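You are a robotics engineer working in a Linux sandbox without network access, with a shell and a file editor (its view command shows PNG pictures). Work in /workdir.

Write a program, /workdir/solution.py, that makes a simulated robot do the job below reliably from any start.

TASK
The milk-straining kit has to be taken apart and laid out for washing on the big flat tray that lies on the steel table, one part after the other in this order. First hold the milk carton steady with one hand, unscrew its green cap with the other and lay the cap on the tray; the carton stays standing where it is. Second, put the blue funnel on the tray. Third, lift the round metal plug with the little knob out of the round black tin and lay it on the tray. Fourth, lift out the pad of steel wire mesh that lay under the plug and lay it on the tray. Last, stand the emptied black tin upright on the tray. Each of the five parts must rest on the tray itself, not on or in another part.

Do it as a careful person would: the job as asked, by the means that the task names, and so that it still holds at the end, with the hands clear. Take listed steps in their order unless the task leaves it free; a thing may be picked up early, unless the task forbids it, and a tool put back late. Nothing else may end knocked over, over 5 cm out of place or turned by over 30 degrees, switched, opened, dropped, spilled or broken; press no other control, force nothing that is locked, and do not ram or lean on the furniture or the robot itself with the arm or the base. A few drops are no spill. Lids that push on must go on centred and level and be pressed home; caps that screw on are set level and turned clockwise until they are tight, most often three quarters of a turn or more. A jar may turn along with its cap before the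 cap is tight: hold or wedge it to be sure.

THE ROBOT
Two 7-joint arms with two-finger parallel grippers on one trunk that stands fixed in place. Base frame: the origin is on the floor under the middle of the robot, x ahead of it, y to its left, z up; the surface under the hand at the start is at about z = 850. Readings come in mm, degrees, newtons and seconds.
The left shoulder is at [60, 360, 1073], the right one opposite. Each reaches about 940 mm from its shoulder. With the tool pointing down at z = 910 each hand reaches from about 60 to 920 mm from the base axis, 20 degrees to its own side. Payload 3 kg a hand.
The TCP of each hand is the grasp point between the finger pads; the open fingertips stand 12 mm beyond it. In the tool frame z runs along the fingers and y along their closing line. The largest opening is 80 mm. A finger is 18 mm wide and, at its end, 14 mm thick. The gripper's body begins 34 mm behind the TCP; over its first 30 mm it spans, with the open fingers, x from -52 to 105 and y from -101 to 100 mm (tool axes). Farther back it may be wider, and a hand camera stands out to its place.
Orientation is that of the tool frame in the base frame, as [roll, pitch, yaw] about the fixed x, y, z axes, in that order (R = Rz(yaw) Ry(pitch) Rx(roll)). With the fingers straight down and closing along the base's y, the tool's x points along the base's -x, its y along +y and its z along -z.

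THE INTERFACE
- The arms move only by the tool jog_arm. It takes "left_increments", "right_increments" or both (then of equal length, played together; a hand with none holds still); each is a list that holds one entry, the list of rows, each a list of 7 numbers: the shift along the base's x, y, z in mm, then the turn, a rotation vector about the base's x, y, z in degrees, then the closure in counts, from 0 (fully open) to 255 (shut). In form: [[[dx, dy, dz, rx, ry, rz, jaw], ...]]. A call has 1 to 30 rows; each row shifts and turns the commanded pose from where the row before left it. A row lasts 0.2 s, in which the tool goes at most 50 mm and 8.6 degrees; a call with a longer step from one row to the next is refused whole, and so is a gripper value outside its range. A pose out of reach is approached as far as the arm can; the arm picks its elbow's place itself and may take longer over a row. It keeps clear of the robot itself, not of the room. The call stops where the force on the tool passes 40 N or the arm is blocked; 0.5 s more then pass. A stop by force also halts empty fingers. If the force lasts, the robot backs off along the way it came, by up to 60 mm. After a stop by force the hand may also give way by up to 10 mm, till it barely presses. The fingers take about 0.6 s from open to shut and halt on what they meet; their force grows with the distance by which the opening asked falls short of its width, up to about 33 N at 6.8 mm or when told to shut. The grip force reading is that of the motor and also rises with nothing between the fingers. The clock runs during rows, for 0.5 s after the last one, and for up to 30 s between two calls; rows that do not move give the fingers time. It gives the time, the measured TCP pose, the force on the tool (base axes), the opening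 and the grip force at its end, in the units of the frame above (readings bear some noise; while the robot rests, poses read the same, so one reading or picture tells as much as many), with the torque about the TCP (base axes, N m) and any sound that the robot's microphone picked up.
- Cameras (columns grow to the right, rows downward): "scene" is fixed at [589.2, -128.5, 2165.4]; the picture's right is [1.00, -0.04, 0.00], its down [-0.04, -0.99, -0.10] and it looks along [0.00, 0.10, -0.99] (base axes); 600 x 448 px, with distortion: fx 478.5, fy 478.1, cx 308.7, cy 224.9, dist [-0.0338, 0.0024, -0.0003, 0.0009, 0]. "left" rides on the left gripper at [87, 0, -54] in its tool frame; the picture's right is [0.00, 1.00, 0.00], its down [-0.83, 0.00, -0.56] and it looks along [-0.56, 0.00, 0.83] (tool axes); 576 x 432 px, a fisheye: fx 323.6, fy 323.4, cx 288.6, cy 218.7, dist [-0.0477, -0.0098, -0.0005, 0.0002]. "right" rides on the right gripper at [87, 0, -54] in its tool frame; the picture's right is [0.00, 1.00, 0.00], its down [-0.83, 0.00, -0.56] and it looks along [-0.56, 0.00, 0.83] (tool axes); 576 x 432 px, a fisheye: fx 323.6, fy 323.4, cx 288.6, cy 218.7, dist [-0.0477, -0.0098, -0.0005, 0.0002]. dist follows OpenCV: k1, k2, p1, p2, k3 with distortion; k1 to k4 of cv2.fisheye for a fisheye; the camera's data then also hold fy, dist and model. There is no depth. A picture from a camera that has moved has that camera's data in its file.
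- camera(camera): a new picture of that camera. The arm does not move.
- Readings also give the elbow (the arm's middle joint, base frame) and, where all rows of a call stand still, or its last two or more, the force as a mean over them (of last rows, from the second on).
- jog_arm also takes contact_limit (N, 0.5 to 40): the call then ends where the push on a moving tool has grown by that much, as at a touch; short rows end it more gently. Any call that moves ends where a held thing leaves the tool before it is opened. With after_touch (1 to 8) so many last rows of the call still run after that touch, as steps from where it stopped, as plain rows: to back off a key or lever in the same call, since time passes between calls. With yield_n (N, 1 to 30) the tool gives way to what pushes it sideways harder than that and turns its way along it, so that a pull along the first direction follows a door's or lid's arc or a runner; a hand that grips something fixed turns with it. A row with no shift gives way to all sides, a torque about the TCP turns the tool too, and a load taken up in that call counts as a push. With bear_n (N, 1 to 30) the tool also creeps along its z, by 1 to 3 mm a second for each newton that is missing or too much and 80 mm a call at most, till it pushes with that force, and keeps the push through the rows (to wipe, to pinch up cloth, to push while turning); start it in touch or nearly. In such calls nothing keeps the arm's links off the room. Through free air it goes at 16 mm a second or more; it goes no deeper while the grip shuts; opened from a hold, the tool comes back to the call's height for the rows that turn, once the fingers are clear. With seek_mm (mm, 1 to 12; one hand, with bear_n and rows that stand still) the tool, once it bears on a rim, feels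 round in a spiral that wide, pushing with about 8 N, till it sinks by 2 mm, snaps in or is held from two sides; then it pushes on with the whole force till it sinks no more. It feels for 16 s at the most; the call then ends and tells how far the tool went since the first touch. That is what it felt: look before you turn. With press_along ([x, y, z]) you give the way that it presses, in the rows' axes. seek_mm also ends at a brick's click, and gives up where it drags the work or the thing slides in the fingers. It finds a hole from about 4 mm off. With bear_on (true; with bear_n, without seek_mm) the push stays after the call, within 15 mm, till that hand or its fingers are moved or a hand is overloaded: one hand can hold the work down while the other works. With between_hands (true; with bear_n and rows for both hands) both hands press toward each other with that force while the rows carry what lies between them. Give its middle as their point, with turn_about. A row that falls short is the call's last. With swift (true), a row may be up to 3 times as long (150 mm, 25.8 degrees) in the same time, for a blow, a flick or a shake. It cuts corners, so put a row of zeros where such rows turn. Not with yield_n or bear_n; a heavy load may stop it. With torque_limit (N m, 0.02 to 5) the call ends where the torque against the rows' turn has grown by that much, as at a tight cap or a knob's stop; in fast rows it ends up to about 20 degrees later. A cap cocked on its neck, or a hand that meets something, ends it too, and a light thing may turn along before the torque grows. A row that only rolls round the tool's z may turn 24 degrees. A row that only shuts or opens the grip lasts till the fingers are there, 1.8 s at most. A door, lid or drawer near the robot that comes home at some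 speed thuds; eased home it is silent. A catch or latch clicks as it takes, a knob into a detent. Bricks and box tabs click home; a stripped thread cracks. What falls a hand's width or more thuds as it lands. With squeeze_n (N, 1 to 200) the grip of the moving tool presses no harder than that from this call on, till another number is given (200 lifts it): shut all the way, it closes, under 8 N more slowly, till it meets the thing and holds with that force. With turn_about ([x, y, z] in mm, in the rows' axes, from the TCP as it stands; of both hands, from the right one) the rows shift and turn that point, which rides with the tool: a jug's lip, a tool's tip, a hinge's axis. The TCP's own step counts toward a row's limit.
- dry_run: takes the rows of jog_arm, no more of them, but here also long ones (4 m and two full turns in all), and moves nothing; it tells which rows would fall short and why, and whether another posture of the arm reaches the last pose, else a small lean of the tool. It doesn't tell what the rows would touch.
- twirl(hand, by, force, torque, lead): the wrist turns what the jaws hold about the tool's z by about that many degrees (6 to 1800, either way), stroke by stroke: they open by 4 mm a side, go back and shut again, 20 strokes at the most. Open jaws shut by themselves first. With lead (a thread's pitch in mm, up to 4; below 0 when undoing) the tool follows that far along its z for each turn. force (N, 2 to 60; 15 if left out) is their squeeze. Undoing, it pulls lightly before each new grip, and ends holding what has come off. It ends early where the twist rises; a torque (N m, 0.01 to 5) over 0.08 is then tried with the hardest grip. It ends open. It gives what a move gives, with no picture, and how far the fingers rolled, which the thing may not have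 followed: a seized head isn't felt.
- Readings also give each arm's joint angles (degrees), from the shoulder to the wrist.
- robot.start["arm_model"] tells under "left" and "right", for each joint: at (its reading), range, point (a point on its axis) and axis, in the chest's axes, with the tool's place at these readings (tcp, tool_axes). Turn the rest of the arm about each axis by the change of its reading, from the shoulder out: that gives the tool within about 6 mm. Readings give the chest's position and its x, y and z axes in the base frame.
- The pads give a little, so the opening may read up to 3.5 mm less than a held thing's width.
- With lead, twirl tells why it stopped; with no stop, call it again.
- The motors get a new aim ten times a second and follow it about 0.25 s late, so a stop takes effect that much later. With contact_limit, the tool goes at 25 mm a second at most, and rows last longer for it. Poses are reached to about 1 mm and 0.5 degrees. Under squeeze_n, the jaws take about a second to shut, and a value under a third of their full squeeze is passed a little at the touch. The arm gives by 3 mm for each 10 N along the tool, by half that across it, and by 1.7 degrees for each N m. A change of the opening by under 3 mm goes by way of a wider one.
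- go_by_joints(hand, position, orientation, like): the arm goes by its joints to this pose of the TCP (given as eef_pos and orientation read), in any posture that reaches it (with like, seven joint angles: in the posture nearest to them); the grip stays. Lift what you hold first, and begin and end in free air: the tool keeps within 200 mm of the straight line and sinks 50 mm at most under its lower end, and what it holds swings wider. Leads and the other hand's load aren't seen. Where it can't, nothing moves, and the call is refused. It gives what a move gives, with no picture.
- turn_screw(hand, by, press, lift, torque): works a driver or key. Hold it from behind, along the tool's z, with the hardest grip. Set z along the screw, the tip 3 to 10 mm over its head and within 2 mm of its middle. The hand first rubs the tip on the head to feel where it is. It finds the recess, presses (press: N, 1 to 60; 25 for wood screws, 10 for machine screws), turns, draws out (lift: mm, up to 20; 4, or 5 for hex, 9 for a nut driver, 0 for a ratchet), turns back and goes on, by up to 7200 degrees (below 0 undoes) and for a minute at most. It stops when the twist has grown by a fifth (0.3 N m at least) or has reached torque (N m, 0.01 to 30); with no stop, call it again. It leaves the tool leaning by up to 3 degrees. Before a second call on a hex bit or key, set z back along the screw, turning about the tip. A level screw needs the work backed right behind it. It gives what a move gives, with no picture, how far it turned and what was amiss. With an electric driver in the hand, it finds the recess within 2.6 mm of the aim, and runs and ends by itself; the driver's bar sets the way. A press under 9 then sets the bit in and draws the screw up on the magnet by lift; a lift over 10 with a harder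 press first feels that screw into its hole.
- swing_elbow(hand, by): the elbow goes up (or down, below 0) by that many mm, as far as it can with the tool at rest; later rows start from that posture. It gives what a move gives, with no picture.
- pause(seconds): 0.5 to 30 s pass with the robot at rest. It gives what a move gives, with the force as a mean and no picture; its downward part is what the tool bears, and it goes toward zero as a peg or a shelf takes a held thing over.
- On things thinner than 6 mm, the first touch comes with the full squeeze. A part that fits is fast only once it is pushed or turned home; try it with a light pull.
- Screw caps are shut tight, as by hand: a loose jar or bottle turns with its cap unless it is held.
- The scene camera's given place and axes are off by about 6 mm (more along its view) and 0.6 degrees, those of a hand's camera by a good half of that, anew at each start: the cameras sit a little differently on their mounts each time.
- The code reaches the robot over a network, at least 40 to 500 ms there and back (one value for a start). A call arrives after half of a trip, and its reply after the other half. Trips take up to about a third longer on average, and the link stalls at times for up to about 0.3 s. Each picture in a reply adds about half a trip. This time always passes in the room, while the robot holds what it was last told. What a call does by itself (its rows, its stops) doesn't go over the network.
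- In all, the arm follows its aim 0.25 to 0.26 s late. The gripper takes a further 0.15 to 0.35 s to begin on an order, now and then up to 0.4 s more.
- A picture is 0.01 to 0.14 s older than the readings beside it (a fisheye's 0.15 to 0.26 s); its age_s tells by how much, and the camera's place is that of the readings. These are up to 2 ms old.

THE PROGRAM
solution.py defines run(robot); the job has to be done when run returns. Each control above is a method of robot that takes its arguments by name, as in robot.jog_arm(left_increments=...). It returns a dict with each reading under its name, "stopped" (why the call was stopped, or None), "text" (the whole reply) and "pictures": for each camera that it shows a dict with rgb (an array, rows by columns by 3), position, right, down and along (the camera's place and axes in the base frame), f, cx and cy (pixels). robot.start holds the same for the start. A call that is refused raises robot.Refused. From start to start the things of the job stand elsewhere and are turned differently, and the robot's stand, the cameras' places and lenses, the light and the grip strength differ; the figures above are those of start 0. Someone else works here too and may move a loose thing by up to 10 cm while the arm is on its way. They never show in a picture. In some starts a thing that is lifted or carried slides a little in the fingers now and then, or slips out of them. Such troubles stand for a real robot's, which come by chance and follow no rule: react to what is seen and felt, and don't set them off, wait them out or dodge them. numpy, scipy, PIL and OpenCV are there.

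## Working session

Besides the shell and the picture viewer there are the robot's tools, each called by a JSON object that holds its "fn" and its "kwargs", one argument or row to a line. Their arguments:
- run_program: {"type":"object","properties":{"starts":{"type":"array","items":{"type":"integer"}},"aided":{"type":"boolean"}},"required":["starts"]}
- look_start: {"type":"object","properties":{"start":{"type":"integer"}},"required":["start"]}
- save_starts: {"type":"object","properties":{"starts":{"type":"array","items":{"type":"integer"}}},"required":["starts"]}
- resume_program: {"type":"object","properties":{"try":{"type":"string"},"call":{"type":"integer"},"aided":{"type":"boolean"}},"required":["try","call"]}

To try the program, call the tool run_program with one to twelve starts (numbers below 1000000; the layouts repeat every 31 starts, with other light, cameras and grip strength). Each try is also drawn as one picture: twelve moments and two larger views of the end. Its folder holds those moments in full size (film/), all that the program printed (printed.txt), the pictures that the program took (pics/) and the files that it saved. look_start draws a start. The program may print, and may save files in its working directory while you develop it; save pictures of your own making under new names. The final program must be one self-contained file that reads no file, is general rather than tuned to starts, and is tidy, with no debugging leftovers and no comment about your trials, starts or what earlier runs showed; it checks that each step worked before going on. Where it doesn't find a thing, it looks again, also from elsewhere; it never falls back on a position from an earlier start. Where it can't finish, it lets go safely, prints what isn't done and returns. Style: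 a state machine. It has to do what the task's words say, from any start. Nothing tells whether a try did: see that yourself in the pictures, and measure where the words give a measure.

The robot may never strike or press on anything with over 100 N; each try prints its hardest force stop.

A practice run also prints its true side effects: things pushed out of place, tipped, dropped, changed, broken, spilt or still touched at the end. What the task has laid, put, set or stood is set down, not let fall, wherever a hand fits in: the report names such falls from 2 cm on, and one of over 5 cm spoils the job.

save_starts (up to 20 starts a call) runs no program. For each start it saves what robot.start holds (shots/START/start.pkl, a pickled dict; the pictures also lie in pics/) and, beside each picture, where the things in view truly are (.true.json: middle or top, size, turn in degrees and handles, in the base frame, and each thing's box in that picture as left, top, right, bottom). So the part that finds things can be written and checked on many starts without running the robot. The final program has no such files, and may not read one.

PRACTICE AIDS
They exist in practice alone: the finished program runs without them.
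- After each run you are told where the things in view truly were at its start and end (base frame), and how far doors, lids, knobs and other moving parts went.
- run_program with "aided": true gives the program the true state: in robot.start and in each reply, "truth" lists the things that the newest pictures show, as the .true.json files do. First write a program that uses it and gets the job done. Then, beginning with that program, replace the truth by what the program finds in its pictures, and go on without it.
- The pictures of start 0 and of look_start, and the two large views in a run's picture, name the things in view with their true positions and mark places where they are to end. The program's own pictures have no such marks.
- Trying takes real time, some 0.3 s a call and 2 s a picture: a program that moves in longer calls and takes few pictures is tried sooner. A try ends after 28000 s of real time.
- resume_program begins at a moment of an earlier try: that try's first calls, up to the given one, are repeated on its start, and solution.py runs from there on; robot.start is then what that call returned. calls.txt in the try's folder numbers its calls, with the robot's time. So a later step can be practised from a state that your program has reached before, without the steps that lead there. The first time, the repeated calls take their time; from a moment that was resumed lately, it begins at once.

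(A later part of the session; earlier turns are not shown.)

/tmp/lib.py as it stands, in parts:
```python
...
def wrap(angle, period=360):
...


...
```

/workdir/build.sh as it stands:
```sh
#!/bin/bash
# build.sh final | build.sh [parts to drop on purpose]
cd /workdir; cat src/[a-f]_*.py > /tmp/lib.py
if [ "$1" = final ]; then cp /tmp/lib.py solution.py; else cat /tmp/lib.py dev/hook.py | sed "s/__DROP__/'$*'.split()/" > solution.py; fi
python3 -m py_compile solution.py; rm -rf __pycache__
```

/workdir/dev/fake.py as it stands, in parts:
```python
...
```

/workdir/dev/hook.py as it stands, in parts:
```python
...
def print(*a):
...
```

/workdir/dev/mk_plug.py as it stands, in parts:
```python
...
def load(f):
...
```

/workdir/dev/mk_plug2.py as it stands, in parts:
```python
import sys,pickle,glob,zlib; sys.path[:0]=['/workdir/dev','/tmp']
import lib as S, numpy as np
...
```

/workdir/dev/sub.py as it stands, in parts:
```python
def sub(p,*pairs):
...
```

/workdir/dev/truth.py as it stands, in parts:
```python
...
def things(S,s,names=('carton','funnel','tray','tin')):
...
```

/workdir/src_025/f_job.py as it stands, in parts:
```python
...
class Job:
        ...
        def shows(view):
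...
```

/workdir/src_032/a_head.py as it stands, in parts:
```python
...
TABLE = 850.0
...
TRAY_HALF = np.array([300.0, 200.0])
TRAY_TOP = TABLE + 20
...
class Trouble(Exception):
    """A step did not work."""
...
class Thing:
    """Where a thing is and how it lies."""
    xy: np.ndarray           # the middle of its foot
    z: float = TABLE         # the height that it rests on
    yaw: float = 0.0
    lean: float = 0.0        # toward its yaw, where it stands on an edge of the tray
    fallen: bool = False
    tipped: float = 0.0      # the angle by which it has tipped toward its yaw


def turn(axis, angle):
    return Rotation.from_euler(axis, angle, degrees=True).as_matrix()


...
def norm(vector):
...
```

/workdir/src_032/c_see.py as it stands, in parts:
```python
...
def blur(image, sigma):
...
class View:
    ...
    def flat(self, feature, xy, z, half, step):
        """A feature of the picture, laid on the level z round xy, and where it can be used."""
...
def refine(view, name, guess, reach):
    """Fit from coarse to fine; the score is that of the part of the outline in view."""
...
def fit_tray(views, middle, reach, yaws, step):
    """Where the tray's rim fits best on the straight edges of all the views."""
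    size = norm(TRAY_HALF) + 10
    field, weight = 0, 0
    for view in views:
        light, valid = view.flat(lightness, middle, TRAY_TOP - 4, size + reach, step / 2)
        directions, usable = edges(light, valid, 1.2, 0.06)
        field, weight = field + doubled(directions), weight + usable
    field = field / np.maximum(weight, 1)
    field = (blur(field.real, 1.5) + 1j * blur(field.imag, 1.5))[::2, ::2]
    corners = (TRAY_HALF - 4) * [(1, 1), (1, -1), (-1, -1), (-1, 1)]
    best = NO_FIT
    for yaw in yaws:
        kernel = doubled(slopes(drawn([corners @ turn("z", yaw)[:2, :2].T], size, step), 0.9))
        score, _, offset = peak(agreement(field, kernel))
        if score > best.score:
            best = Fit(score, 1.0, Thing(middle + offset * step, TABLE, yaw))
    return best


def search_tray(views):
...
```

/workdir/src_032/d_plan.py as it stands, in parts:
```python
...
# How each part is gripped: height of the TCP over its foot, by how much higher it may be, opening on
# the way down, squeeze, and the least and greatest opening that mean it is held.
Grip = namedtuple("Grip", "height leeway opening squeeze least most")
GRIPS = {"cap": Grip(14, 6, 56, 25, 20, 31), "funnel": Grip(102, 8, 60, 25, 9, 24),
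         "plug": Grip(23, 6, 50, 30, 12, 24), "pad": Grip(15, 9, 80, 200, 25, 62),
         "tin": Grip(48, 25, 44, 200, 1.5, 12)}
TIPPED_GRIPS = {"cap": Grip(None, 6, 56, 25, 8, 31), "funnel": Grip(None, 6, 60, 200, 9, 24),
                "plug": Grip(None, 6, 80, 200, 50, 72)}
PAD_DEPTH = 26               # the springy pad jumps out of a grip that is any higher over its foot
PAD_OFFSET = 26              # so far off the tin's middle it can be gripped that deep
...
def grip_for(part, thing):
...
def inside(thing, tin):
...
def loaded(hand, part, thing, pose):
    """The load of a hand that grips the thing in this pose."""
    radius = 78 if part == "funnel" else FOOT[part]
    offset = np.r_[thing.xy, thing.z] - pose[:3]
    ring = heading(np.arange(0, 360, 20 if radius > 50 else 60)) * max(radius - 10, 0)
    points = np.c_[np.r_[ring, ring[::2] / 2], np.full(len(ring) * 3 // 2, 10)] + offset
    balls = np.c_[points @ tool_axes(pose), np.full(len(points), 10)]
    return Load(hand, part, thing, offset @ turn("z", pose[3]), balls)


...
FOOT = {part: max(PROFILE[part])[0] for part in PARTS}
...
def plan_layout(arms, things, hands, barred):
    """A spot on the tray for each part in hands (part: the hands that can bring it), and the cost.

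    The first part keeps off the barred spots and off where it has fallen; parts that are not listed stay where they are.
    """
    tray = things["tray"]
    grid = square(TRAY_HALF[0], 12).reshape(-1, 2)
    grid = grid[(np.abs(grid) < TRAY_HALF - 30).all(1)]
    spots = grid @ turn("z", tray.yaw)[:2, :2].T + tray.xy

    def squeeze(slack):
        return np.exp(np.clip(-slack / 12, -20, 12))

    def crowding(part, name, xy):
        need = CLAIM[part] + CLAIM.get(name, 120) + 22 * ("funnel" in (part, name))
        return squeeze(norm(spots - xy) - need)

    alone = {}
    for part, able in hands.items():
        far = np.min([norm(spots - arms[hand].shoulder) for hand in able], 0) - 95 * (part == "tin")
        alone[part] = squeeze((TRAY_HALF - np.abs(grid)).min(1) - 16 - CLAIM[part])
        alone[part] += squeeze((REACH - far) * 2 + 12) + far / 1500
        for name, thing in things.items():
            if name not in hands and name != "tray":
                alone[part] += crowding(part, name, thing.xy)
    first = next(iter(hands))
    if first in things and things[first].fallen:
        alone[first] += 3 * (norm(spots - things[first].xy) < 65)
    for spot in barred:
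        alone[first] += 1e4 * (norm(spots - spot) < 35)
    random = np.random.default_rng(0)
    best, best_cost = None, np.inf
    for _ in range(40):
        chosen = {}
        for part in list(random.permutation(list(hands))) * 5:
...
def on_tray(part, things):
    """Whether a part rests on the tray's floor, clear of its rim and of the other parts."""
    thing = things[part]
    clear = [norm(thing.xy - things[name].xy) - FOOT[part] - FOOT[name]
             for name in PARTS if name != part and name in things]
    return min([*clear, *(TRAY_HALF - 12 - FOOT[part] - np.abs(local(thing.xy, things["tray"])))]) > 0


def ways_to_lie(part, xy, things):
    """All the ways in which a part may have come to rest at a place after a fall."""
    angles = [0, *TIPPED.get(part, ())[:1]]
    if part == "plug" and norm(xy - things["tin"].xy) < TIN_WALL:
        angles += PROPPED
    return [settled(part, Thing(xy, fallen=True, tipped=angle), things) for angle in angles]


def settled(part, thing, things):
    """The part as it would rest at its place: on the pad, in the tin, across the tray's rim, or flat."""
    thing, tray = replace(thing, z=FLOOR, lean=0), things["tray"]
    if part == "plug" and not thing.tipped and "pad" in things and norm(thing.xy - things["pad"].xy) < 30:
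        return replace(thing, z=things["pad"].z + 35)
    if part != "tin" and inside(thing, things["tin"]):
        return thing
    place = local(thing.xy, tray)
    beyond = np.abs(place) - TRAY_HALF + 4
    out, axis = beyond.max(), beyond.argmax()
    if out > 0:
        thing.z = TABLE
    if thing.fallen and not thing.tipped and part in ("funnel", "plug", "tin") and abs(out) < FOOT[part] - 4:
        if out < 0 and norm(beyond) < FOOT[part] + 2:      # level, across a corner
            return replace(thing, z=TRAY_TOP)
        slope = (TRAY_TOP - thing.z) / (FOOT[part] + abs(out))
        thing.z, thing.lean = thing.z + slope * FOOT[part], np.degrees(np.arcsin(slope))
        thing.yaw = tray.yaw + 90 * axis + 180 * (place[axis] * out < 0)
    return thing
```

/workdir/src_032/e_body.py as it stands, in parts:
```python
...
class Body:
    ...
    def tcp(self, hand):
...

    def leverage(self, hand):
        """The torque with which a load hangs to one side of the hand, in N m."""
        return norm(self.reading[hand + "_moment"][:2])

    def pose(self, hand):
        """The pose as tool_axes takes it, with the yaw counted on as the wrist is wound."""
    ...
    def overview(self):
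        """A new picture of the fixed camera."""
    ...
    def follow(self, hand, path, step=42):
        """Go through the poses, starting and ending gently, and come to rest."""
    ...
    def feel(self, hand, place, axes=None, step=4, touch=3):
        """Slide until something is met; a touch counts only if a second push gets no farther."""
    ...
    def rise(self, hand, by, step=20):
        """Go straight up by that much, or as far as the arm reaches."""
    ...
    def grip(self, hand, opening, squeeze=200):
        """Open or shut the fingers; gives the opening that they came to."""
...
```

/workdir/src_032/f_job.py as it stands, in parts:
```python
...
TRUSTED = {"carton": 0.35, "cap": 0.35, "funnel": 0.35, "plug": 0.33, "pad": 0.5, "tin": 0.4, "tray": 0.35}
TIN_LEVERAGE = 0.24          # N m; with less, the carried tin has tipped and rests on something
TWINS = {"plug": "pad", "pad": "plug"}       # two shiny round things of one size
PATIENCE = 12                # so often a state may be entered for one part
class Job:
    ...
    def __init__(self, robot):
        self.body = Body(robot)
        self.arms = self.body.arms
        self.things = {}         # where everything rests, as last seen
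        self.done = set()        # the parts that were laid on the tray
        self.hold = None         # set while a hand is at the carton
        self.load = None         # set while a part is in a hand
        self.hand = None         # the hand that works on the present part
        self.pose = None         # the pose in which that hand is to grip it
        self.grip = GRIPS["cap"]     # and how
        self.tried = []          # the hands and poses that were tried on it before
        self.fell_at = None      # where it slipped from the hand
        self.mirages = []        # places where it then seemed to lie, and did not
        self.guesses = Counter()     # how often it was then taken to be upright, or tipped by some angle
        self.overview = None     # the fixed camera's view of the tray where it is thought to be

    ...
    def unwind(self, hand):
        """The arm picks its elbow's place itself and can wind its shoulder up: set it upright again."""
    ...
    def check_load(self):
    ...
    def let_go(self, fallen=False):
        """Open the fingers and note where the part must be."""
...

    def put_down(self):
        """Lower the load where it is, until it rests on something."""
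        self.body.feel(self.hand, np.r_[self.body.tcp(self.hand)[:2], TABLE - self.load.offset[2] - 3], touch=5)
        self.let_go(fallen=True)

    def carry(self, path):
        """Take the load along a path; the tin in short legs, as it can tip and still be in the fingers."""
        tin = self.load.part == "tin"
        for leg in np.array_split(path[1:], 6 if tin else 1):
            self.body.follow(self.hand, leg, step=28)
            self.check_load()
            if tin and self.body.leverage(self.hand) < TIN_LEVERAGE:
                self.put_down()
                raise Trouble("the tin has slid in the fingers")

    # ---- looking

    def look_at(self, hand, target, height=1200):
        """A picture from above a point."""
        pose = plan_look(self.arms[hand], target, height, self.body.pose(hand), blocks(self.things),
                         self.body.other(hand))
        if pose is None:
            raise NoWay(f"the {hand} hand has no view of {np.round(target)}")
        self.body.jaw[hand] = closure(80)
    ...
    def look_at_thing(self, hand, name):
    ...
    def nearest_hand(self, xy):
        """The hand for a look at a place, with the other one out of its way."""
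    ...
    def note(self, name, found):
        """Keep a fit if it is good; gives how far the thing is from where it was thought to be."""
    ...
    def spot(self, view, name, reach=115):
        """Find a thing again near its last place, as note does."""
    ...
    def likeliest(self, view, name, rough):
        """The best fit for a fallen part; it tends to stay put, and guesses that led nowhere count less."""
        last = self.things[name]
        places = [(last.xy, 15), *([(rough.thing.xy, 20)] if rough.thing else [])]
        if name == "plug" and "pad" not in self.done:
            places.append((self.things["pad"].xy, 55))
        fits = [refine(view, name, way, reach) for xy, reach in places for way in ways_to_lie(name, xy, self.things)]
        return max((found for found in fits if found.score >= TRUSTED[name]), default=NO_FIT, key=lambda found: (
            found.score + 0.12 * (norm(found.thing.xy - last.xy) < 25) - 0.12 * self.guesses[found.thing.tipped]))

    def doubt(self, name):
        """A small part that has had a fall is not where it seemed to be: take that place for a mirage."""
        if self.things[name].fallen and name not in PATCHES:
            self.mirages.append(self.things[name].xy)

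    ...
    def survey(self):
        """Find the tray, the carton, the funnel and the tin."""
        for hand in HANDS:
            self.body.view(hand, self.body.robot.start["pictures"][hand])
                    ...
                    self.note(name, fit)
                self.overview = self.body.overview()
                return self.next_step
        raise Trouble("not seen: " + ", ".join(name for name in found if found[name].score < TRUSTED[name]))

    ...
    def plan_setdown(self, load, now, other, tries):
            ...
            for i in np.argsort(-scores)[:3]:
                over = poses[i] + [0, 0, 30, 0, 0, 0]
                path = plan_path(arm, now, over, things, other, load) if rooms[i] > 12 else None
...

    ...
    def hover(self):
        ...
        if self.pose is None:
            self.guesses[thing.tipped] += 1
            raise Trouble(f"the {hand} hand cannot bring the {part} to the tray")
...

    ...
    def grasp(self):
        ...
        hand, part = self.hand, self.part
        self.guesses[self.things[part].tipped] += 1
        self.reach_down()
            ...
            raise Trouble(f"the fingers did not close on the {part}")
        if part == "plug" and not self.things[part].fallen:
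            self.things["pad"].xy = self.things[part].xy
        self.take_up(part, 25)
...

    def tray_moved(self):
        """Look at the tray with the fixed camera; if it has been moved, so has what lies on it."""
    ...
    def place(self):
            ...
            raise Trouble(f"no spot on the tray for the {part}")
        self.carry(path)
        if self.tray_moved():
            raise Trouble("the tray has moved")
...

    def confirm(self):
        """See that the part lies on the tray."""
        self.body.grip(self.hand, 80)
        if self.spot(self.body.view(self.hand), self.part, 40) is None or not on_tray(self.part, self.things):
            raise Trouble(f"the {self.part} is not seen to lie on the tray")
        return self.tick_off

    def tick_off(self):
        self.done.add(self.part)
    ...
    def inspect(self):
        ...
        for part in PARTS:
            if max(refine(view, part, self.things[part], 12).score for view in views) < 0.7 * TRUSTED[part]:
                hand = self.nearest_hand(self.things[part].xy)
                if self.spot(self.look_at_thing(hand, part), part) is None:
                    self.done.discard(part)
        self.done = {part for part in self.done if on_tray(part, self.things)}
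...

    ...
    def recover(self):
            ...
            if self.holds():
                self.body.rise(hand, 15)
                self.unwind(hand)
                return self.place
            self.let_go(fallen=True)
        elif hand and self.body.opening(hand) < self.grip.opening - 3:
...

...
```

View /workdir/runs/026_start50/film.png

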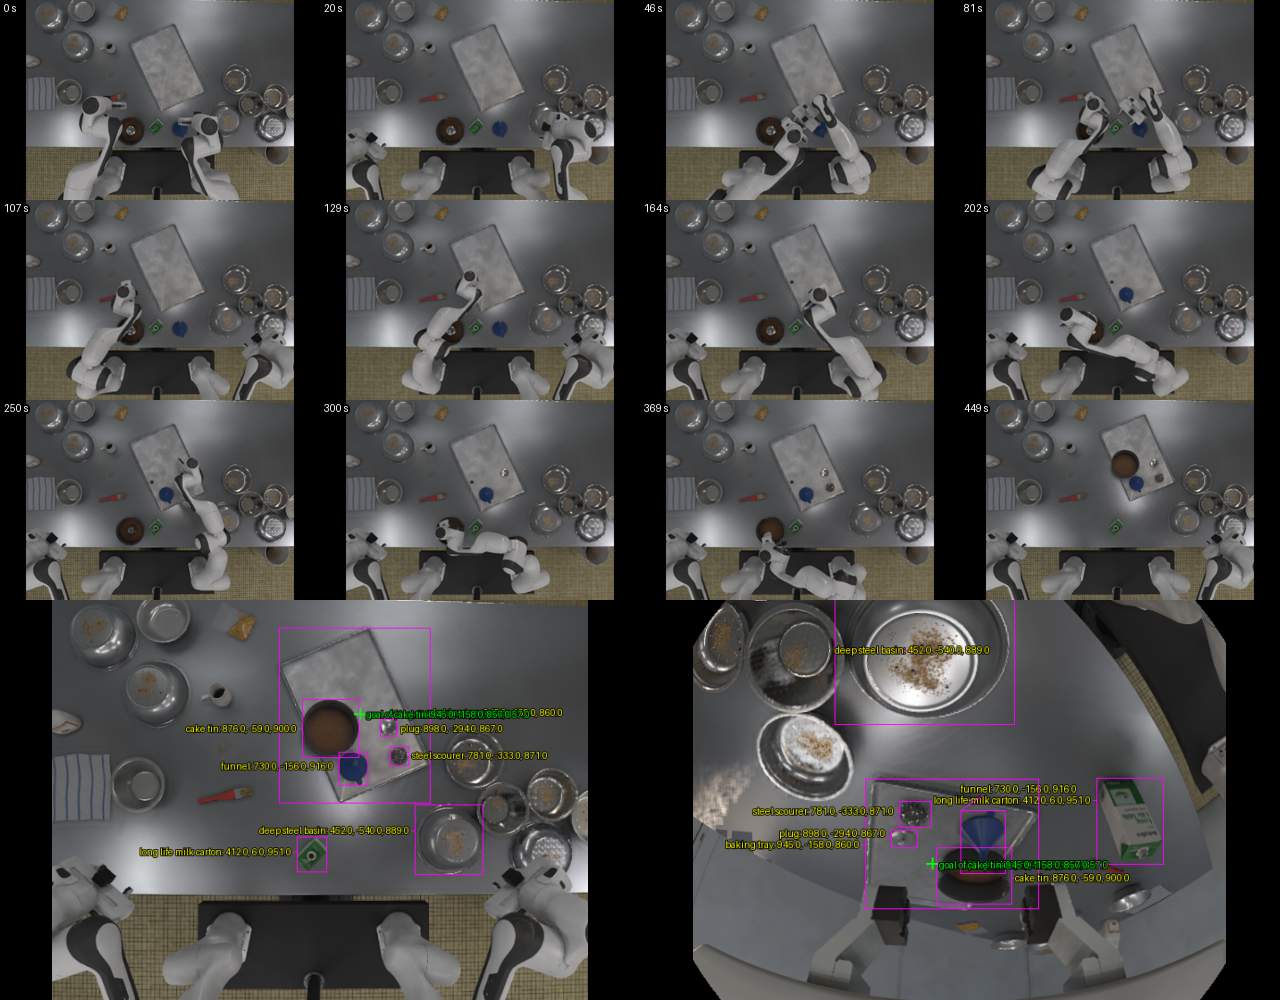

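```bash
cd /workdir && cat dev/sub.py && cat > /tmp/e.py <<'E'
import sys; sys.path.insert(0,'/workdir/dev')
from sub import sub
sub('e_body.py',('''    def leverage(self, hand):
        """The torque with which a load hangs to one side of the hand, in N m."""
        return norm(self.reading[hand + "_moment"][:2])

''',''))
sub('d_plan.py',
('''# the way down, squeeze, and the least and greatest opening that mean it is held.
Grip = namedtuple("Grip", "height leeway opening squeeze least most")
GRIPS = {"cap": Grip(14, 6, 56, 25, 20, 31), "funnel": Grip(102, 8, 60, 25, 9, 24),
         "plug": Grip(23, 6, 50, 30, 12, 24), "pad": Grip(15, 9, 80, 200, 25, 62),
         "tin": Grip(48, 25, 44, 200, 1.5, 12)}
TIPPED_GRIPS = {"cap": Grip(None, 6, 56, 25, 8, 31), "funnel": Grip(None, 6, 60, 200, 9, 24),
                "plug": Grip(None, 6, 80, 200, 50, 72)}
''','''# the way down, squeeze, the least and greatest opening that mean it is held, and how far it may slide
# down in the fingers and still be held.
Grip = namedtuple("Grip", "height leeway opening squeeze least most sag")
GRIPS = {"cap": Grip(14, 6, 56, 25, 20, 31, 0), "funnel": Grip(102, 8, 60, 25, 9, 24, 16),
         "plug": Grip(23, 6, 50, 30, 12, 24, 0), "pad": Grip(15, 9, 80, 200, 25, 62, 8),
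         "tin": Grip(48, 25, 44, 200, 1.5, 12, 24)}
TIPPED_GRIPS = {"cap": Grip(None, 6, 56, 25, 8, 31, 0), "funnel": Grip(None, 6, 60, 200, 9, 24, 16),
                "plug": Grip(None, 6, 80, 200, 50, 72, 0)}
'''),
('''np.full(len(ring) * 3 // 2, 10)] + offset''','''np.full(len(ring) * 3 // 2, 10 - grip_for(part, thing).sag)] + offset'''),
('''    The first part keeps off the barred spots and off where it has fallen; parts that are not listed stay where they are.
''','''    The first part keeps off the barred spots and off where it has fallen.
    The parts that are not listed stay where they are.
'''),
('''    alone = {}
    for part, able''','''    first, alone = next(iter(hands)), {}
    for part, able'''),
('''            if name not in hands and name != "tray":
                alone[part] += crowding(part, name, thing.xy)
    first = next(iter(hands))
''','''            if name not in (part, "tray") and (name not in hands or part == first):
                alone[part] += crowding(part, name, thing.xy)
'''),
('TRAY_HALF - 12 - FOOT[part]','TRAY_HALF - 3 - FOOT[part]'),
('''    return [settled(part, Thing(xy, fallen=True, tipped=angle), things) for angle in angles]


def settled(part, thing, things):
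    """The part as it would rest at its place: on the pad, in the tin, across the tray's rim, or flat."""
''','''    ways = [settled(part, Thing(xy, fallen=True, tipped=angle), things, doubt)
            for angle in angles for doubt in (-10, 8)]
    return {way.attitude: way for way in ways}.values()


def settled(part, thing, things, doubt=0):
    """The part as it would rest at its place: on the pad, in the tin, across the tray's rim, or flat.

    The rim's place is known only roughly: it is taken to be nearer to the part by the doubt.
    """
'''),
('''    if thing.fallen and not thing.tipped and part in ("funnel", "plug", "tin") and abs(out) < FOOT[part] - 4:
''','''    rigid = part in ("funnel", "plug", "tin")
    if rigid and thing.fallen and not thing.tipped and abs(out) < FOOT[part] - 4 + doubt:
'''))
sub('a_head.py',('''has tipped toward its yaw
''','''has tipped toward its yaw

    @property
    def attitude(self):
        return self.tipped, self.lean > 0
'''))
sub('c_see.py',
('''view.flat(lightness, middle, TRAY_TOP - 4, size + reach, step / 2)''','''view.flat(lightness, middle, TRAY_TOP - 6, size + reach, step / 2)'''),
('''    field = (blur(field.real, 1.5) + 1j * blur(field.imag, 1.5))[::2, ::2]
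    corners = (TRAY_HALF - 4) *''','''    field = (blur(field.real, 16 / step) + 1j * blur(field.imag, 16 / step))[::2, ::2]     # the rim is a band
    corners = (TRAY_HALF - 8) *'''))
sub('f_job.py',
('''TIN_LEVERAGE = 0.24          # N m; with less, the carried tin has tipped and rests on something
''',''),
('''# how often it was then taken to be upright, or tipped by some angle''','''# how often it was then taken to lie in each attitude'''),
(('''    def put_down(self):''','''    # ---- looking'''),'''    def put_down(self):
        """Lower the load where it is, until it rests on something."""
        self.body.feel(self.hand, np.r_[self.body.tcp(self.hand)[:2], TABLE - self.load.offset[2] - 3], touch=5)
        self.let_go(fallen=True)

'''),
('self.guesses[found.thing.tipped]','self.guesses[found.thing.attitude]'),
('self.guesses[thing.tipped]','self.guesses[thing.attitude]'),
('self.guesses[self.things[part].tipped]','self.guesses[self.things[part].attitude]'),
('''    def doubt(self, name):''','''    def shows(self, view, part):
        """Whether a part shows just where it was laid; for that, a weak fit will do."""
        return refine(view, part, self.things[part], 12).score >= 0.6 * TRUSTED[part]

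    def doubt(self, name):'''),
('''                self.overview = self.body.overview()
                return self.next_step
''','''                self.overview, middle = self.body.overview(), self.things["tray"].xy
                with suppress(NoWay):        # the rim's place is found better with a view from above
                    views.append(self.look_at(self.nearest_hand(middle), np.r_[middle, TABLE], 1300))
                    self.note("tray", search_tray(views))
                return self.next_step
'''),
('''over = poses[i] + [0, 0, 30, 0, 0, 0]''','''over = poses[i] + [0, 0, 30 + grip_for(load.part, load.thing).sag, 0, 0, 0]'''),
('''        if part == "plug" and not self.things[part].fallen:
''','''        if part == "plug" and not self.things[part].fallen and inside(self.things[part], self.things["tin"]):
'''),
('''        self.carry(path)
''','''        self.body.follow(hand, path[1:], step=28)
        self.check_load()
'''),
('''        self.body.grip(self.hand, 80)
        if self.spot(self.body.view(self.hand), self.part, 40) is None or not on_tray(self.part, self.things):
            raise Trouble(f"the {self.part} is not seen to lie on the tray")
''','''        self.body.grip(self.hand, 80)
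        part, view = self.part, self.body.view(self.hand)
        seen = self.spot(view, part, 40) is not None or self.shows(view, part)
        if not seen or not on_tray(part, self.things):
            raise Trouble(f"the {part} is not seen to lie on the tray")
'''),
('''            if max(refine(view, part, self.things[part], 12).score for view in views) < 0.7 * TRUSTED[part]:
                hand = self.nearest_hand(self.things[part].xy)
                if self.spot(self.look_at_thing(hand, part), part) is None:
''','''            if not any(self.shows(view, part) for view in views):
                view = self.look_at_thing(self.nearest_hand(self.things[part].xy), part)
                if not self.shows(view, part) and self.spot(view, part) is None:
'''),
('''                self.body.rise(hand, 15)
                self.unwind(hand)
''','''                self.body.rise(hand, 15)
                self.unwind(hand)
                self.tray_moved()
'''))
E
python3 /tmp/e.py && ./build.sh && grep -n "def put_down" -B3 -A8 src/f_job.py
```

```text
def sub(p,*pairs):
    p='/workdir/src/'+p; s=open(p).read()
    for a,b in pairs:
        if isinstance(a,tuple): a=s[s.index(a[0]):s.index(a[1],s.index(a[0]))]
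        assert s.count(a)==1,(p,a,s.count(a))
        s=s.replace(a,b)
    open(p,'w').write(s)
113-        self.load, self.fell_at, self.mirages, self.guesses = None, xy if fallen else None, [], Counter()
114-        self.body.grip(self.hand, self.grip.opening)
115-
116:    def put_down(self):
117-        """Lower the load where it is, until it rests on something."""
118-        self.body.feel(self.hand, np.r_[self.body.tcp(self.hand)[:2], TABLE - self.load.offset[2] - 3], touch=5)
119-        self.let_go(fallen=True)
120-
121-    # ---- looking
122-
123-    def look_at(self, hand, target, height=1200):
124-        """A picture from above a point."""
```

```bash
cd /workdir/dev && cat > t_tray6.py <<'E'
from fake import *
from lib import *
o=[]; seen=set()
for r in sorted(glob.glob('/workdir/runs/0[0123][0-9]_start*'))[::-1]:
    fs=sorted(glob.glob(r+'/v*_survey_*.pkl'))[-2:]; s=r.split('start')[1]
    if len(fs)<2 or s in seen: continue
    try: L=[load(f) for f in fs]
    except Exception: continue
    seen.add(s); t=L[-1][0]['truth']['tray']; g=search_tray([l[1] for l in L])
    o.append([int(s),g.score*100,norm(g.thing.xy-t['centre'][:2]),abs(wrap(g.thing.yaw-t['yaw'],180))])
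o=np.array(o); print(len(o),np.percentile(o[:,1:],[0,50,90,100],axis=0))
E
time python3 t_tray6.py; python3 t_54.py 2>&1 | tail -12
```

```text
59 [[44.5  0.8  0. ]
 [53.9  8.   0. ]
 [59.5 13.7  1. ]
 [66.6 19.5  1. ]]
Traceback (most recent call last):
  File "/workdir/dev/t_54.py", line 10, in <module>
    for w in S.ways_to_lie('plug',xy,j.things)+[S.Thing(xy,854,tipped=68)]*('54' in pat):
             ~~~~~~~~~~~~~~~~~~~~~~~~~~~~~~~~~^~~~~~~~~~~~~~~~~~~~~~~~~~~~~~~~~~~~~~~~~~
TypeError: unsupported operand type(s) for +: 'dict_values' and 'list'
real	0m24.344s
user	0m23.924s
sys	0m0.677s
```

```bash
cd /workdir && sed -i 's/    return {way.attitude: way for way in ways}.values()/    return list({way.attitude: way for way in ways}.values())/' src/d_plan.py && ./build.sh cap funnel plug pad tin && (cd dev; python3 t_54.py 2>&1 | tail -4); python3 -m pyflakes /tmp/lib.py 2>&1 | head
```

```text
026_start51/v108* 0 26 0.50 -> 0.40 [-3.6  -1.15] 4.0 [ 0.2  -0.32 -0.54 -0.07  0.61]
026_start51/v108* 141 0 0.47 -> 0.43 [-5.74  1.08] -30.0 [ 0.1  -0.33 -0.57 -0.07  0.6 ]
026_start51/v110* 0 26 0.53 -> 0.42 [-4.25 -0.65] 4.0 [ 0.23 -0.36 -0.54 -0.07  0.61]
026_start51/v110* 141 0 0.49 -> 0.46 [-5.06  0.9 ] -35.0 [ 0.06 -0.37 -0.57 -0.07  0.59]
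python3.13: No module named pyflakes
```

{"fn": "run_program", "kwargs": {
  "starts": [43,45,50,51,54,47,55,56,57,60],
  "aided": true
}}

```text
start 43: the program ran to its end; ended at 464 s after 202 calls; force stops 0; side effects: none; picture: runs/037_start43/film.png
truly, at the start (base frame, mm): long life milk carton middle [532.0, 97.0, 951.0], turned -82.0 degrees; funnel middle [311.0, -266.0, 912.0], turned -16.0 degrees; baking tray middle [912.0, -59.0, 860.0], turned 98.0 degrees; plug middle [370.0, 250.0, 902.0], turned -90.0 degrees; steel scourer middle [370.0, 250.0, 871.0], turned -90.0 degrees; cake tin middle [370.0, 250.0, 887.0], turned -90.0 degrees; lid middle [532.0, 97.0, 1051.0], turned -82.0 degrees; pastry brush middle [620.0, 400.0, 855.0], turned -78.0 degrees
truly, at the end (base frame, mm): long life milk carton middle [532.0, 97.0, 951.0], turned -82.0 degrees; funnel middle [845.0, -253.0, 916.0], turned 45.0 degrees; baking tray middle [912.0, -59.0, 860.0], turned 98.0 degrees; plug middle [749.0, 138.0, 867.0], turned -126.0 degrees; steel scourer middle [792.0, -98.0, 871.0], turned -139.0 degrees; cake tin middle [897.0, 98.0, 891.0], turned 18.0 degrees; deep steel basin middle [452.0, -490.0, 889.0], turned -90.0 degrees
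place (funnel): the part slipped from the left hand
FELL funnel [339.0, -257.0, 912.0] yaw -16.0 tilt 0
pick (funnel): the funnel was not where it had been
place (plug): the part slipped from the left hand
FELL plug [703.0, 192.0, 883.0] yaw -152.0 tilt 0
pick (plug): the plug was not where it had been
place (pad): the part slipped from the right hand
FELL pad [548.0, -66.0, 867.0] yaw -66.0 tilt 0
pick (pad): the pad was not where it had been
place (tin): the part slipped from the left hand
FELL tin [386.0, 325.0, 887.0] yaw -60.0 tilt 0
pick (tin): the tin was not where it had been
All five parts lie on the tray.

start 45: the program ran to its end; ended at 537 s after 208 calls; force stops 0; side effects: none; picture: runs/037_start45/film.png
truly, at the start (base frame, mm): long life milk carton middle [523.0, 14.0, 951.0], turned 158.0 degrees; funnel middle [461.0, -213.0, 912.0], turned 63.0 degrees; baking tray middle [800.0, -60.0, 860.0], turned -90.0 degrees; plug middle [420.0, 200.0, 902.0], turned -90.0 degrees; steel scourer middle [420.0, 200.0, 871.0], turned -90.0 degrees; cake tin middle [420.0, 200.0, 887.0], turned -90.0 degrees; lid middle [523.0, 14.0, 1051.0], turned 158.0 degrees; pastry brush middle [670.0, 350.0, 855.0], turned -78.0 degrees
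truly, at the end (base frame, mm): long life milk carton middle [524.0, 14.0, 951.0], turned 159.0 degrees; funnel middle [826.0, -238.0, 916.0], turned 67.0 degrees; baking tray middle [799.0, -64.0, 860.0], turned -90.0 degrees; plug middle [687.0, 144.0, 871.0], turned 131.0 degrees; steel scourer middle [740.0, -101.0, 871.0], turned -121.0 degrees; cake tin middle [846.0, 62.0, 891.0], turned -101.0 degrees; deep steel basin middle [502.0, -540.0, 889.0], turned -90.0 degrees
place (cap): the part slipped from the right hand
FELL cap [662.0, -142.0, 859.0] yaw -41.0 tilt 0
pick (cap): the cap was not where it had been
place (funnel): the part slipped from the right hand
FELL funnel [695.0, -173.0, 916.0] yaw 59.0 tilt 0
pick (funnel): the funnel was not where it had been
place (plug): the part slipped from the left hand
FELL plug [765.0, 219.0, 871.0] yaw 80.0 tilt 140
pick (plug): the plug was not where it had been
place (pad): the part slipped from the left hand
FELL pad [711.0, -38.0, 871.0] yaw -117.0 tilt 0
pick (pad): the pad was not where it had been
place (tin): the part slipped from the left hand
FELL tin [593.0, 285.0, 901.0] yaw -100.0 tilt 9
pick (tin): the tin was not where it had been
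All five parts lie on the tray.

start 50: the program ran to its end; ended at 484 s after 225 calls; force stops 0; side effects: steel scourer was dropped, not set down; cake tin was dropped, not set down; picture: runs/037_start50/film.png
truly, at the start (base frame, mm): long life milk carton middle [412.0, 6.0, 951.0], turned 135.0 degrees; funnel middle [372.0, -183.0, 912.0], turned -160.0 degrees; baking tray middle [865.0, -79.0, 860.0], turned -155.0 degrees; plug middle [370.0, 200.0, 902.0], turned -90.0 degrees; steel scourer middle [370.0, 200.0, 871.0], turned -90.0 degrees; cake tin middle [370.0, 200.0, 887.0], turned -90.0 degrees; lid middle [412.0, 6.0, 1051.0], turned 135.0 degrees; pastry brush middle [620.0, 350.0, 855.0], turned -78.0 degrees
truly, at the end (base frame, mm): long life milk carton middle [412.0, 6.0, 951.0], turned 135.0 degrees; funnel middle [658.0, -83.0, 916.0], turned -153.0 degrees; baking tray middle [865.0, -79.0, 860.0], turned -155.0 degrees; plug middle [817.0, -229.0, 867.0], turned -55.0 degrees; steel scourer middle [710.0, -252.0, 871.0], turned -96.0 degrees; cake tin middle [882.0, -73.0, 891.0], turned -96.0 degrees; deep steel basin middle [452.0, -540.0, 889.0], turned -90.0 degrees
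place (cap): the part slipped from the left hand
FELL cap [571.0, 127.0, 855.0] yaw -45.0 tilt 0
pick (cap): the cap was not where it had been
place (funnel): the part slipped from the right hand
FELL funnel [563.0, -109.0, 932.0] yaw -162.0 tilt 15
pick (funnel): the funnel was not where it had been
place (plug): the part slipped from the right hand
FELL plug [384.0, 198.0, 902.0] yaw -89.0 tilt 0
pick (plug): the plug was not where it had been
FELL plug [390.0, 200.0, 902.0] yaw -95.0 tilt 0
place (pad): the part slipped from the right hand
FELL pad [369.0, -124.0, 867.0] yaw -53.0 tilt 0
pick (pad): the pad was not where it had been
place (tin): the part slipped from the right hand
FELL tin [425.0, 214.0, 887.0] yaw -91.0 tilt 0
pick (tin): the tin was not where it had been
All five parts lie on the tray.

start 51: the program ran to its end; ended at 561 s after 223 calls; force stops 0; side effects: none; picture: runs/037_start51/film.png
truly, at the start (base frame, mm): long life milk carton middle [400.0, -71.0, 951.0], turned 178.0 degrees; funnel middle [451.0, -274.0, 912.0], turned 151.0 degrees; baking tray middle [870.0, -132.0, 860.0], turned -176.0 degrees; plug middle [320.0, 200.0, 902.0], turned -90.0 degrees; steel scourer middle [320.0, 200.0, 871.0], turned -90.0 degrees; cake tin middle [320.0, 200.0, 887.0], turned -90.0 degrees; lid middle [400.0, -71.0, 1051.0], turned 178.0 degrees; pastry brush middle [570.0, 350.0, 855.0], turned -78.0 degrees
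truly, at the end (base frame, mm): long life milk carton middle [400.0, -71.0, 951.0], turned 179.0 degrees; funnel middle [685.0, -48.0, 916.0], turned 162.0 degrees; baking tray middle [870.0, -132.0, 860.0], turned -176.0 degrees; plug middle [791.0, -274.0, 867.0], turned 10.0 degrees; steel scourer middle [675.0, -257.0, 871.0], turned -152.0 degrees; cake tin middle [912.0, -150.0, 891.0], turned -88.0 degrees; deep steel basin middle [402.0, -540.0, 889.0], turned -90.0 degrees
place (cap): the part slipped from the right hand
FELL cap [652.0, -77.0, 859.0] yaw -2.0 tilt 0
pick (cap): the cap was not where it had been
place (funnel): the part slipped from the right hand
FELL funnel [601.0, -145.0, 928.0] yaw 150.0 tilt 11
pick (funnel): the funnel was not where it had been
place (plug): the part slipped from the right hand
FELL plug [579.0, -146.0, 882.0] yaw -68.0 tilt 29
pick (plug): the plug was not where it had been
grasp (plug): the fingers did not close on the plug
hover (plug): the right hand cannot bring the plug to the tray
place (pad): the part slipped from the right hand
FELL pad [609.0, -143.0, 872.0] yaw -111.0 tilt 0
pick (pad): the pad was not where it had been
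place (tin): the part slipped from the right hand
FELL tin [560.0, 146.0, 887.0] yaw -103.0 tilt 0
pick (tin): the tin was not where it had been
All five parts lie on the tray.

start 54: the program ran to its end; ended at 463 s after 203 calls; force stops 0; side effects: none; picture: runs/037_start54/film.png
truly, at the start (base frame, mm): long life milk carton middle [532.0, -113.0, 951.0], turned -66.0 degrees; funnel middle [405.0, -283.0, 912.0], turned -172.0 degrees; baking tray middle [800.0, -60.0, 860.0], turned -90.0 degrees; plug middle [420.0, 200.0, 902.0], turned -90.0 degrees; steel scourer middle [420.0, 200.0, 871.0], turned -90.0 degrees; cake tin middle [420.0, 200.0, 887.0], turned -90.0 degrees; lid middle [532.0, -113.0, 1051.0], turned -66.0 degrees; deep steel basin middle [502.0, -540.0, 889.0], turned -90.0 degrees
truly, at the end (base frame, mm): long life milk carton middle [532.0, -113.0, 951.0], turned -65.0 degrees; funnel middle [804.0, -245.0, 916.0], turned -173.0 degrees; baking tray middle [800.0, -60.0, 860.0], turned -90.0 degrees; plug middle [676.0, 164.0, 867.0], turned -66.0 degrees; steel scourer middle [784.0, 135.0, 871.0], turned -37.0 degrees; cake tin middle [864.0, -31.0, 891.0], turned 113.0 degrees; deep steel basin middle [502.0, -540.0, 889.0], turned -90.0 degrees
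place (cap): the part slipped from the left hand
FELL cap [569.0, 6.0, 855.0] yaw -54.0 tilt 0
pick (cap): the cap was not where it had been
place (funnel): the part slipped from the right hand
FELL funnel [697.0, -277.0, 916.0] yaw -175.0 tilt 0
pick (funnel): the funnel was not where it had been
place (plug): the part slipped from the left hand
FELL plug [445.0, 164.0, 888.0] yaw -61.0 tilt 50
pick (plug): the plug was not where it had been
place (pad): the part slipped from the left hand
FELL pad [767.0, 199.0, 871.0] yaw -77.0 tilt 0
place (tin): the part slipped from the left hand
FELL tin [704.0, 0.0, 900.0] yaw -148.0 tilt 5
pick (tin): the tin was not where it had been
All five parts lie on the tray.

start 47: the program ran to its end; ended at 549 s after 239 calls; force stops 1, the hardest at 40 N; side effects: none; picture: runs/037_start47/film.png
truly, at the start (base frame, mm): long life milk carton middle [371.0, -72.0, 951.0], turned 156.0 degrees; funnel middle [497.0, -225.0, 912.0], turned 96.0 degrees; baking tray middle [838.0, -128.0, 860.0], turned 92.0 degrees; plug middle [370.0, 250.0, 902.0], turned -90.0 degrees; steel scourer middle [370.0, 250.0, 871.0], turned -90.0 degrees; cake tin middle [370.0, 250.0, 887.0], turned -90.0 degrees; lid middle [371.0, -72.0, 1051.0], turned 156.0 degrees; deep steel basin middle [452.0, -490.0, 889.0], turned -90.0 degrees
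truly, at the end (base frame, mm): long life milk carton middle [371.0, -72.0, 951.0], turned 156.0 degrees; funnel middle [815.0, -298.0, 916.0], turned 96.0 degrees; baking tray middle [838.0, -128.0, 860.0], turned 92.0 degrees; plug middle [717.0, -167.0, 867.0], turned -86.0 degrees; steel scourer middle [731.0, 63.0, 871.0], turned -91.0 degrees; cake tin middle [882.0, -80.0, 891.0], turned -161.0 degrees; deep steel basin middle [452.0, -490.0, 889.0], turned -90.0 degrees
place (cap): the part slipped from the left hand
FELL cap [692.0, 22.0, 868.0] yaw -10.0 tilt 90
pick (cap): the cap was not where it had been
place (funnel): the part slipped from the right hand
FELL funnel [734.0, -278.0, 916.0] yaw 98.0 tilt 0
pick (funnel): the funnel was not where it had been
place (plug): the part slipped from the left hand
FELL plug [521.0, 171.0, 863.0] yaw -125.0 tilt 0
pick (plug): the plug was not where it had been
grasp (plug): the fingers did not close on the plug
place (pad): the part slipped from the left hand
FELL pad [509.0, 177.0, 867.0] yaw -92.0 tilt 0
pick (pad): the pad was not where it had been
place (tin): the part slipped from the right hand
FELL tin [795.0, -26.0, 910.0] yaw -113.0 tilt 12
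pick (tin): the tin was not where it had been
All five parts lie on the tray.

start 55: the program ran to its end; ended at 562 s after 261 calls; force stops 2, the hardest at 40 N; side effects: none; picture: runs/037_start55/film.png
truly, at the start (base frame, mm): long life milk carton middle [521.0, -294.0, 951.0], turned 71.0 degrees; funnel middle [390.0, -286.0, 912.0], turned 177.0 degrees; baking tray middle [811.0, -122.0, 860.0], turned 89.0 degrees; plug middle [470.0, 150.0, 902.0], turned -90.0 degrees; steel scourer middle [470.0, 150.0, 871.0], turned -90.0 degrees; cake tin middle [470.0, 150.0, 887.0], turned -90.0 degrees; lid middle [521.0, -294.0, 1051.0], turned 71.0 degrees; pastry brush middle [720.0, 300.0, 855.0], turned -78.0 degrees
truly, at the end (base frame, mm): long life milk carton middle [521.0, -294.0, 951.0], turned 72.0 degrees; funnel middle [808.0, -292.0, 916.0], turned 178.0 degrees; baking tray middle [811.0, -122.0, 860.0], turned 89.0 degrees; plug middle [694.0, -158.0, 867.0], turned -91.0 degrees; steel scourer middle [697.0, 88.0, 871.0], turned -156.0 degrees; cake tin middle [851.0, -36.0, 891.0], turned -48.0 degrees; deep steel basin middle [552.0, -590.0, 889.0], turned -90.0 degrees
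place (cap): the part slipped from the right hand
FELL cap [796.0, -206.0, 859.0] yaw -110.0 tilt 0
pick (cap): the cap was not where it had been
hover (funnel): the funnel has moved
place (funnel): the part slipped from the right hand
FELL funnel [405.0, -233.0, 912.0] yaw 177.0 tilt 0
place (plug): the part slipped from the left hand
FELL plug [660.0, 91.0, 867.0] yaw -87.0 tilt 0
grasp (plug): the fingers did not close on the plug
grasp (pad): the left arm was stopped: stopped in row 4 (left hand): the force on the tool passed its limit at 40 N (the readings are from after the stop); the commanded pose is now the measured one
pick (pad): the pad was not where it had been
place (pad): the part slipped from the left hand
FELL pad [486.0, 141.0, 871.0] yaw -139.0 tilt 180
place (tin): the part slipped from the left hand
FELL tin [610.0, 29.0, 910.0] yaw -71.0 tilt 14
pick (tin): the tin was not where it had been
hover (tin): the tin has moved
All five parts lie on the tray.

start 56: the program ran to its end; ended at 546 s after 231 calls; force stops 0; side effects: none; picture: runs/037_start56/film.png
truly, at the start (base frame, mm): long life milk carton middle [319.0, 13.0, 951.0], turned 48.0 degrees; funnel middle [392.0, -181.0, 912.0], turned -133.0 degrees; baking tray middle [914.0, -38.0, 860.0], turned -171.0 degrees; plug middle [420.0, 250.0, 902.0], turned -90.0 degrees; steel scourer middle [420.0, 250.0, 871.0], turned -90.0 degrees; cake tin middle [420.0, 250.0, 887.0], turned -90.0 degrees; lid middle [319.0, 13.0, 1051.0], turned 48.0 degrees; deep steel basin middle [502.0, -490.0, 889.0], turned -90.0 degrees
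truly, at the end (base frame, mm): long life milk carton middle [319.0, 13.0, 951.0], turned 48.0 degrees; funnel middle [667.0, 25.0, 916.0], turned -139.0 degrees; baking tray middle [914.0, -38.0, 860.0], turned -171.0 degrees; plug middle [800.0, 91.0, 867.0], turned -94.0 degrees; steel scourer middle [711.0, -138.0, 871.0], turned -58.0 degrees; cake tin middle [880.0, -74.0, 891.0], turned -101.0 degrees; deep steel basin middle [502.0, -490.0, 889.0], turned -90.0 degrees
place (cap): the part slipped from the right hand
FELL cap [564.0, -162.0, 855.0] yaw -98.0 tilt 0
pick (cap): the cap was not where it had been
place (funnel): the part slipped from the right hand
FELL funnel [552.0, -65.0, 922.0] yaw -137.0 tilt 10
pick (funnel): the funnel was not where it had been
place (plug): the part slipped from the left hand
FELL plug [592.0, 226.0, 863.0] yaw -117.0 tilt 0
pick (plug): the plug was not where it had been
grasp (plug): the fingers did not close on the plug
place (pad): the part slipped from the right hand
FELL pad [412.0, 236.0, 871.0] yaw -86.0 tilt 0
place (tin): the part slipped from the right hand
FELL tin [414.0, 242.0, 887.0] yaw -94.0 tilt 0
pick (tin): the tin was not where it had been
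All five parts lie on the tray.

start 57: the program ran to its end; ended at 499 s after 208 calls; force stops 0; side effects: cake tin was dropped, not set down; milk/cap was dropped, not set down; picture: runs/037_start57/film.png
truly, at the start (base frame, mm): long life milk carton middle [361.0, 68.0, 951.0], turned 39.0 degrees; funnel middle [401.0, -183.0, 912.0], turned 68.0 degrees; baking tray middle [823.0, -21.0, 860.0], turned 1.0 degrees; plug middle [370.0, 250.0, 902.0], turned -90.0 degrees; steel scourer middle [370.0, 250.0, 871.0], turned -90.0 degrees; cake tin middle [370.0, 250.0, 887.0], turned -90.0 degrees; lid middle [361.0, 68.0, 1051.0], turned 39.0 degrees
truly, at the end (base frame, mm): long life milk carton middle [361.0, 69.0, 951.0], turned 40.0 degrees; funnel middle [652.0, -93.0, 916.0], turned 67.0 degrees; baking tray middle [823.0, -21.0, 860.0], turned 1.0 degrees; plug middle [779.0, 100.0, 867.0], turned -104.0 degrees; steel scourer middle [623.0, 94.0, 871.0], turned -56.0 degrees; cake tin middle [853.0, -27.0, 891.0], turned -32.0 degrees; deep steel basin middle [452.0, -490.0, 889.0], turned -90.0 degrees
place (cap): the part slipped from the right hand
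FELL cap [477.0, 20.0, 855.0] yaw -139.0 tilt 0
place (funnel): the part slipped from the right hand
FELL funnel [585.0, -115.0, 924.0] yaw 67.0 tilt 9
pick (funnel): the funnel was not where it had been
place (plug): the part slipped from the left hand
FELL plug [575.0, 184.0, 880.0] yaw -103.0 tilt 33
pick (plug): the plug was not where it had been
hover (plug): the left hand cannot bring the plug to the tray
place (pad): the part slipped from the left hand
FELL pad [388.0, 224.0, 871.0] yaw -94.0 tilt 0
pick (pad): the pad was not where it had been
place (tin): the part slipped from the left hand
FELL tin [417.0, 256.0, 887.0] yaw -84.0 tilt 0
pick (tin): the tin was not where it had been
All five parts lie on the tray.

start 60: the program ran to its end; ended at 618 s after 249 calls; force stops 0; side effects: cake tin was dropped, not set down; milk/cap was dropped, not set down; picture: runs/037_start60/film.png
truly, at the start (base frame, mm): long life milk carton middle [292.0, 55.0, 951.0], turned 10.0 degrees; funnel middle [402.0, -190.0, 912.0], turned -3.0 degrees; baking tray middle [893.0, -37.0, 860.0], turned -164.0 degrees; plug middle [370.0, 250.0, 902.0], turned -90.0 degrees; steel scourer middle [370.0, 250.0, 871.0], turned -90.0 degrees; cake tin middle [370.0, 250.0, 887.0], turned -90.0 degrees; lid middle [292.0, 55.0, 1051.0], turned 10.0 degrees; pastry brush middle [620.0, 400.0, 855.0], turned -78.0 degrees
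truly, at the end (base frame, mm): long life milk carton middle [292.0, 55.0, 951.0], turned 10.0 degrees; funnel middle [725.0, -185.0, 916.0], turned 3.0 degrees; baking tray middle [893.0, -37.0, 860.0], turned -164.0 degrees; plug middle [769.0, 49.0, 871.0], turned 94.0 degrees; steel scourer middle [634.0, 22.0, 871.0], turned 102.0 degrees; cake tin middle [894.0, -77.0, 891.0], turned 154.0 degrees; deep steel basin middle [453.0, -492.0, 889.0], turned -90.0 degrees
place (cap): the part slipped from the right hand
FELL cap [343.0, -336.0, 855.0] yaw -131.0 tilt 180
pick (cap): the cap was not where it had been
grasp (cap): the fingers did not close on the cap
place (funnel): the part slipped from the right hand
FELL funnel [395.0, -210.0, 912.0] yaw -2.0 tilt 0
pick (funnel): the funnel was not where it had been
place (plug): the part slipped from the left hand
FELL plug [507.0, 140.0, 867.0] yaw 162.0 tilt 139
pick (plug): the plug was not where it had been
pick (pad): the pad was not where it had been
place (pad): the part slipped from the left hand
FELL pad [589.0, 97.0, 881.0] yaw -116.0 tilt 38
hover (tin): the right arm fell short
place (tin): the part slipped from the right hand
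FELL tin [653.0, 233.0, 893.0] yaw -162.0 tilt 3
pick (tin): the tin was not where it had been
All five parts lie on the tray.
```

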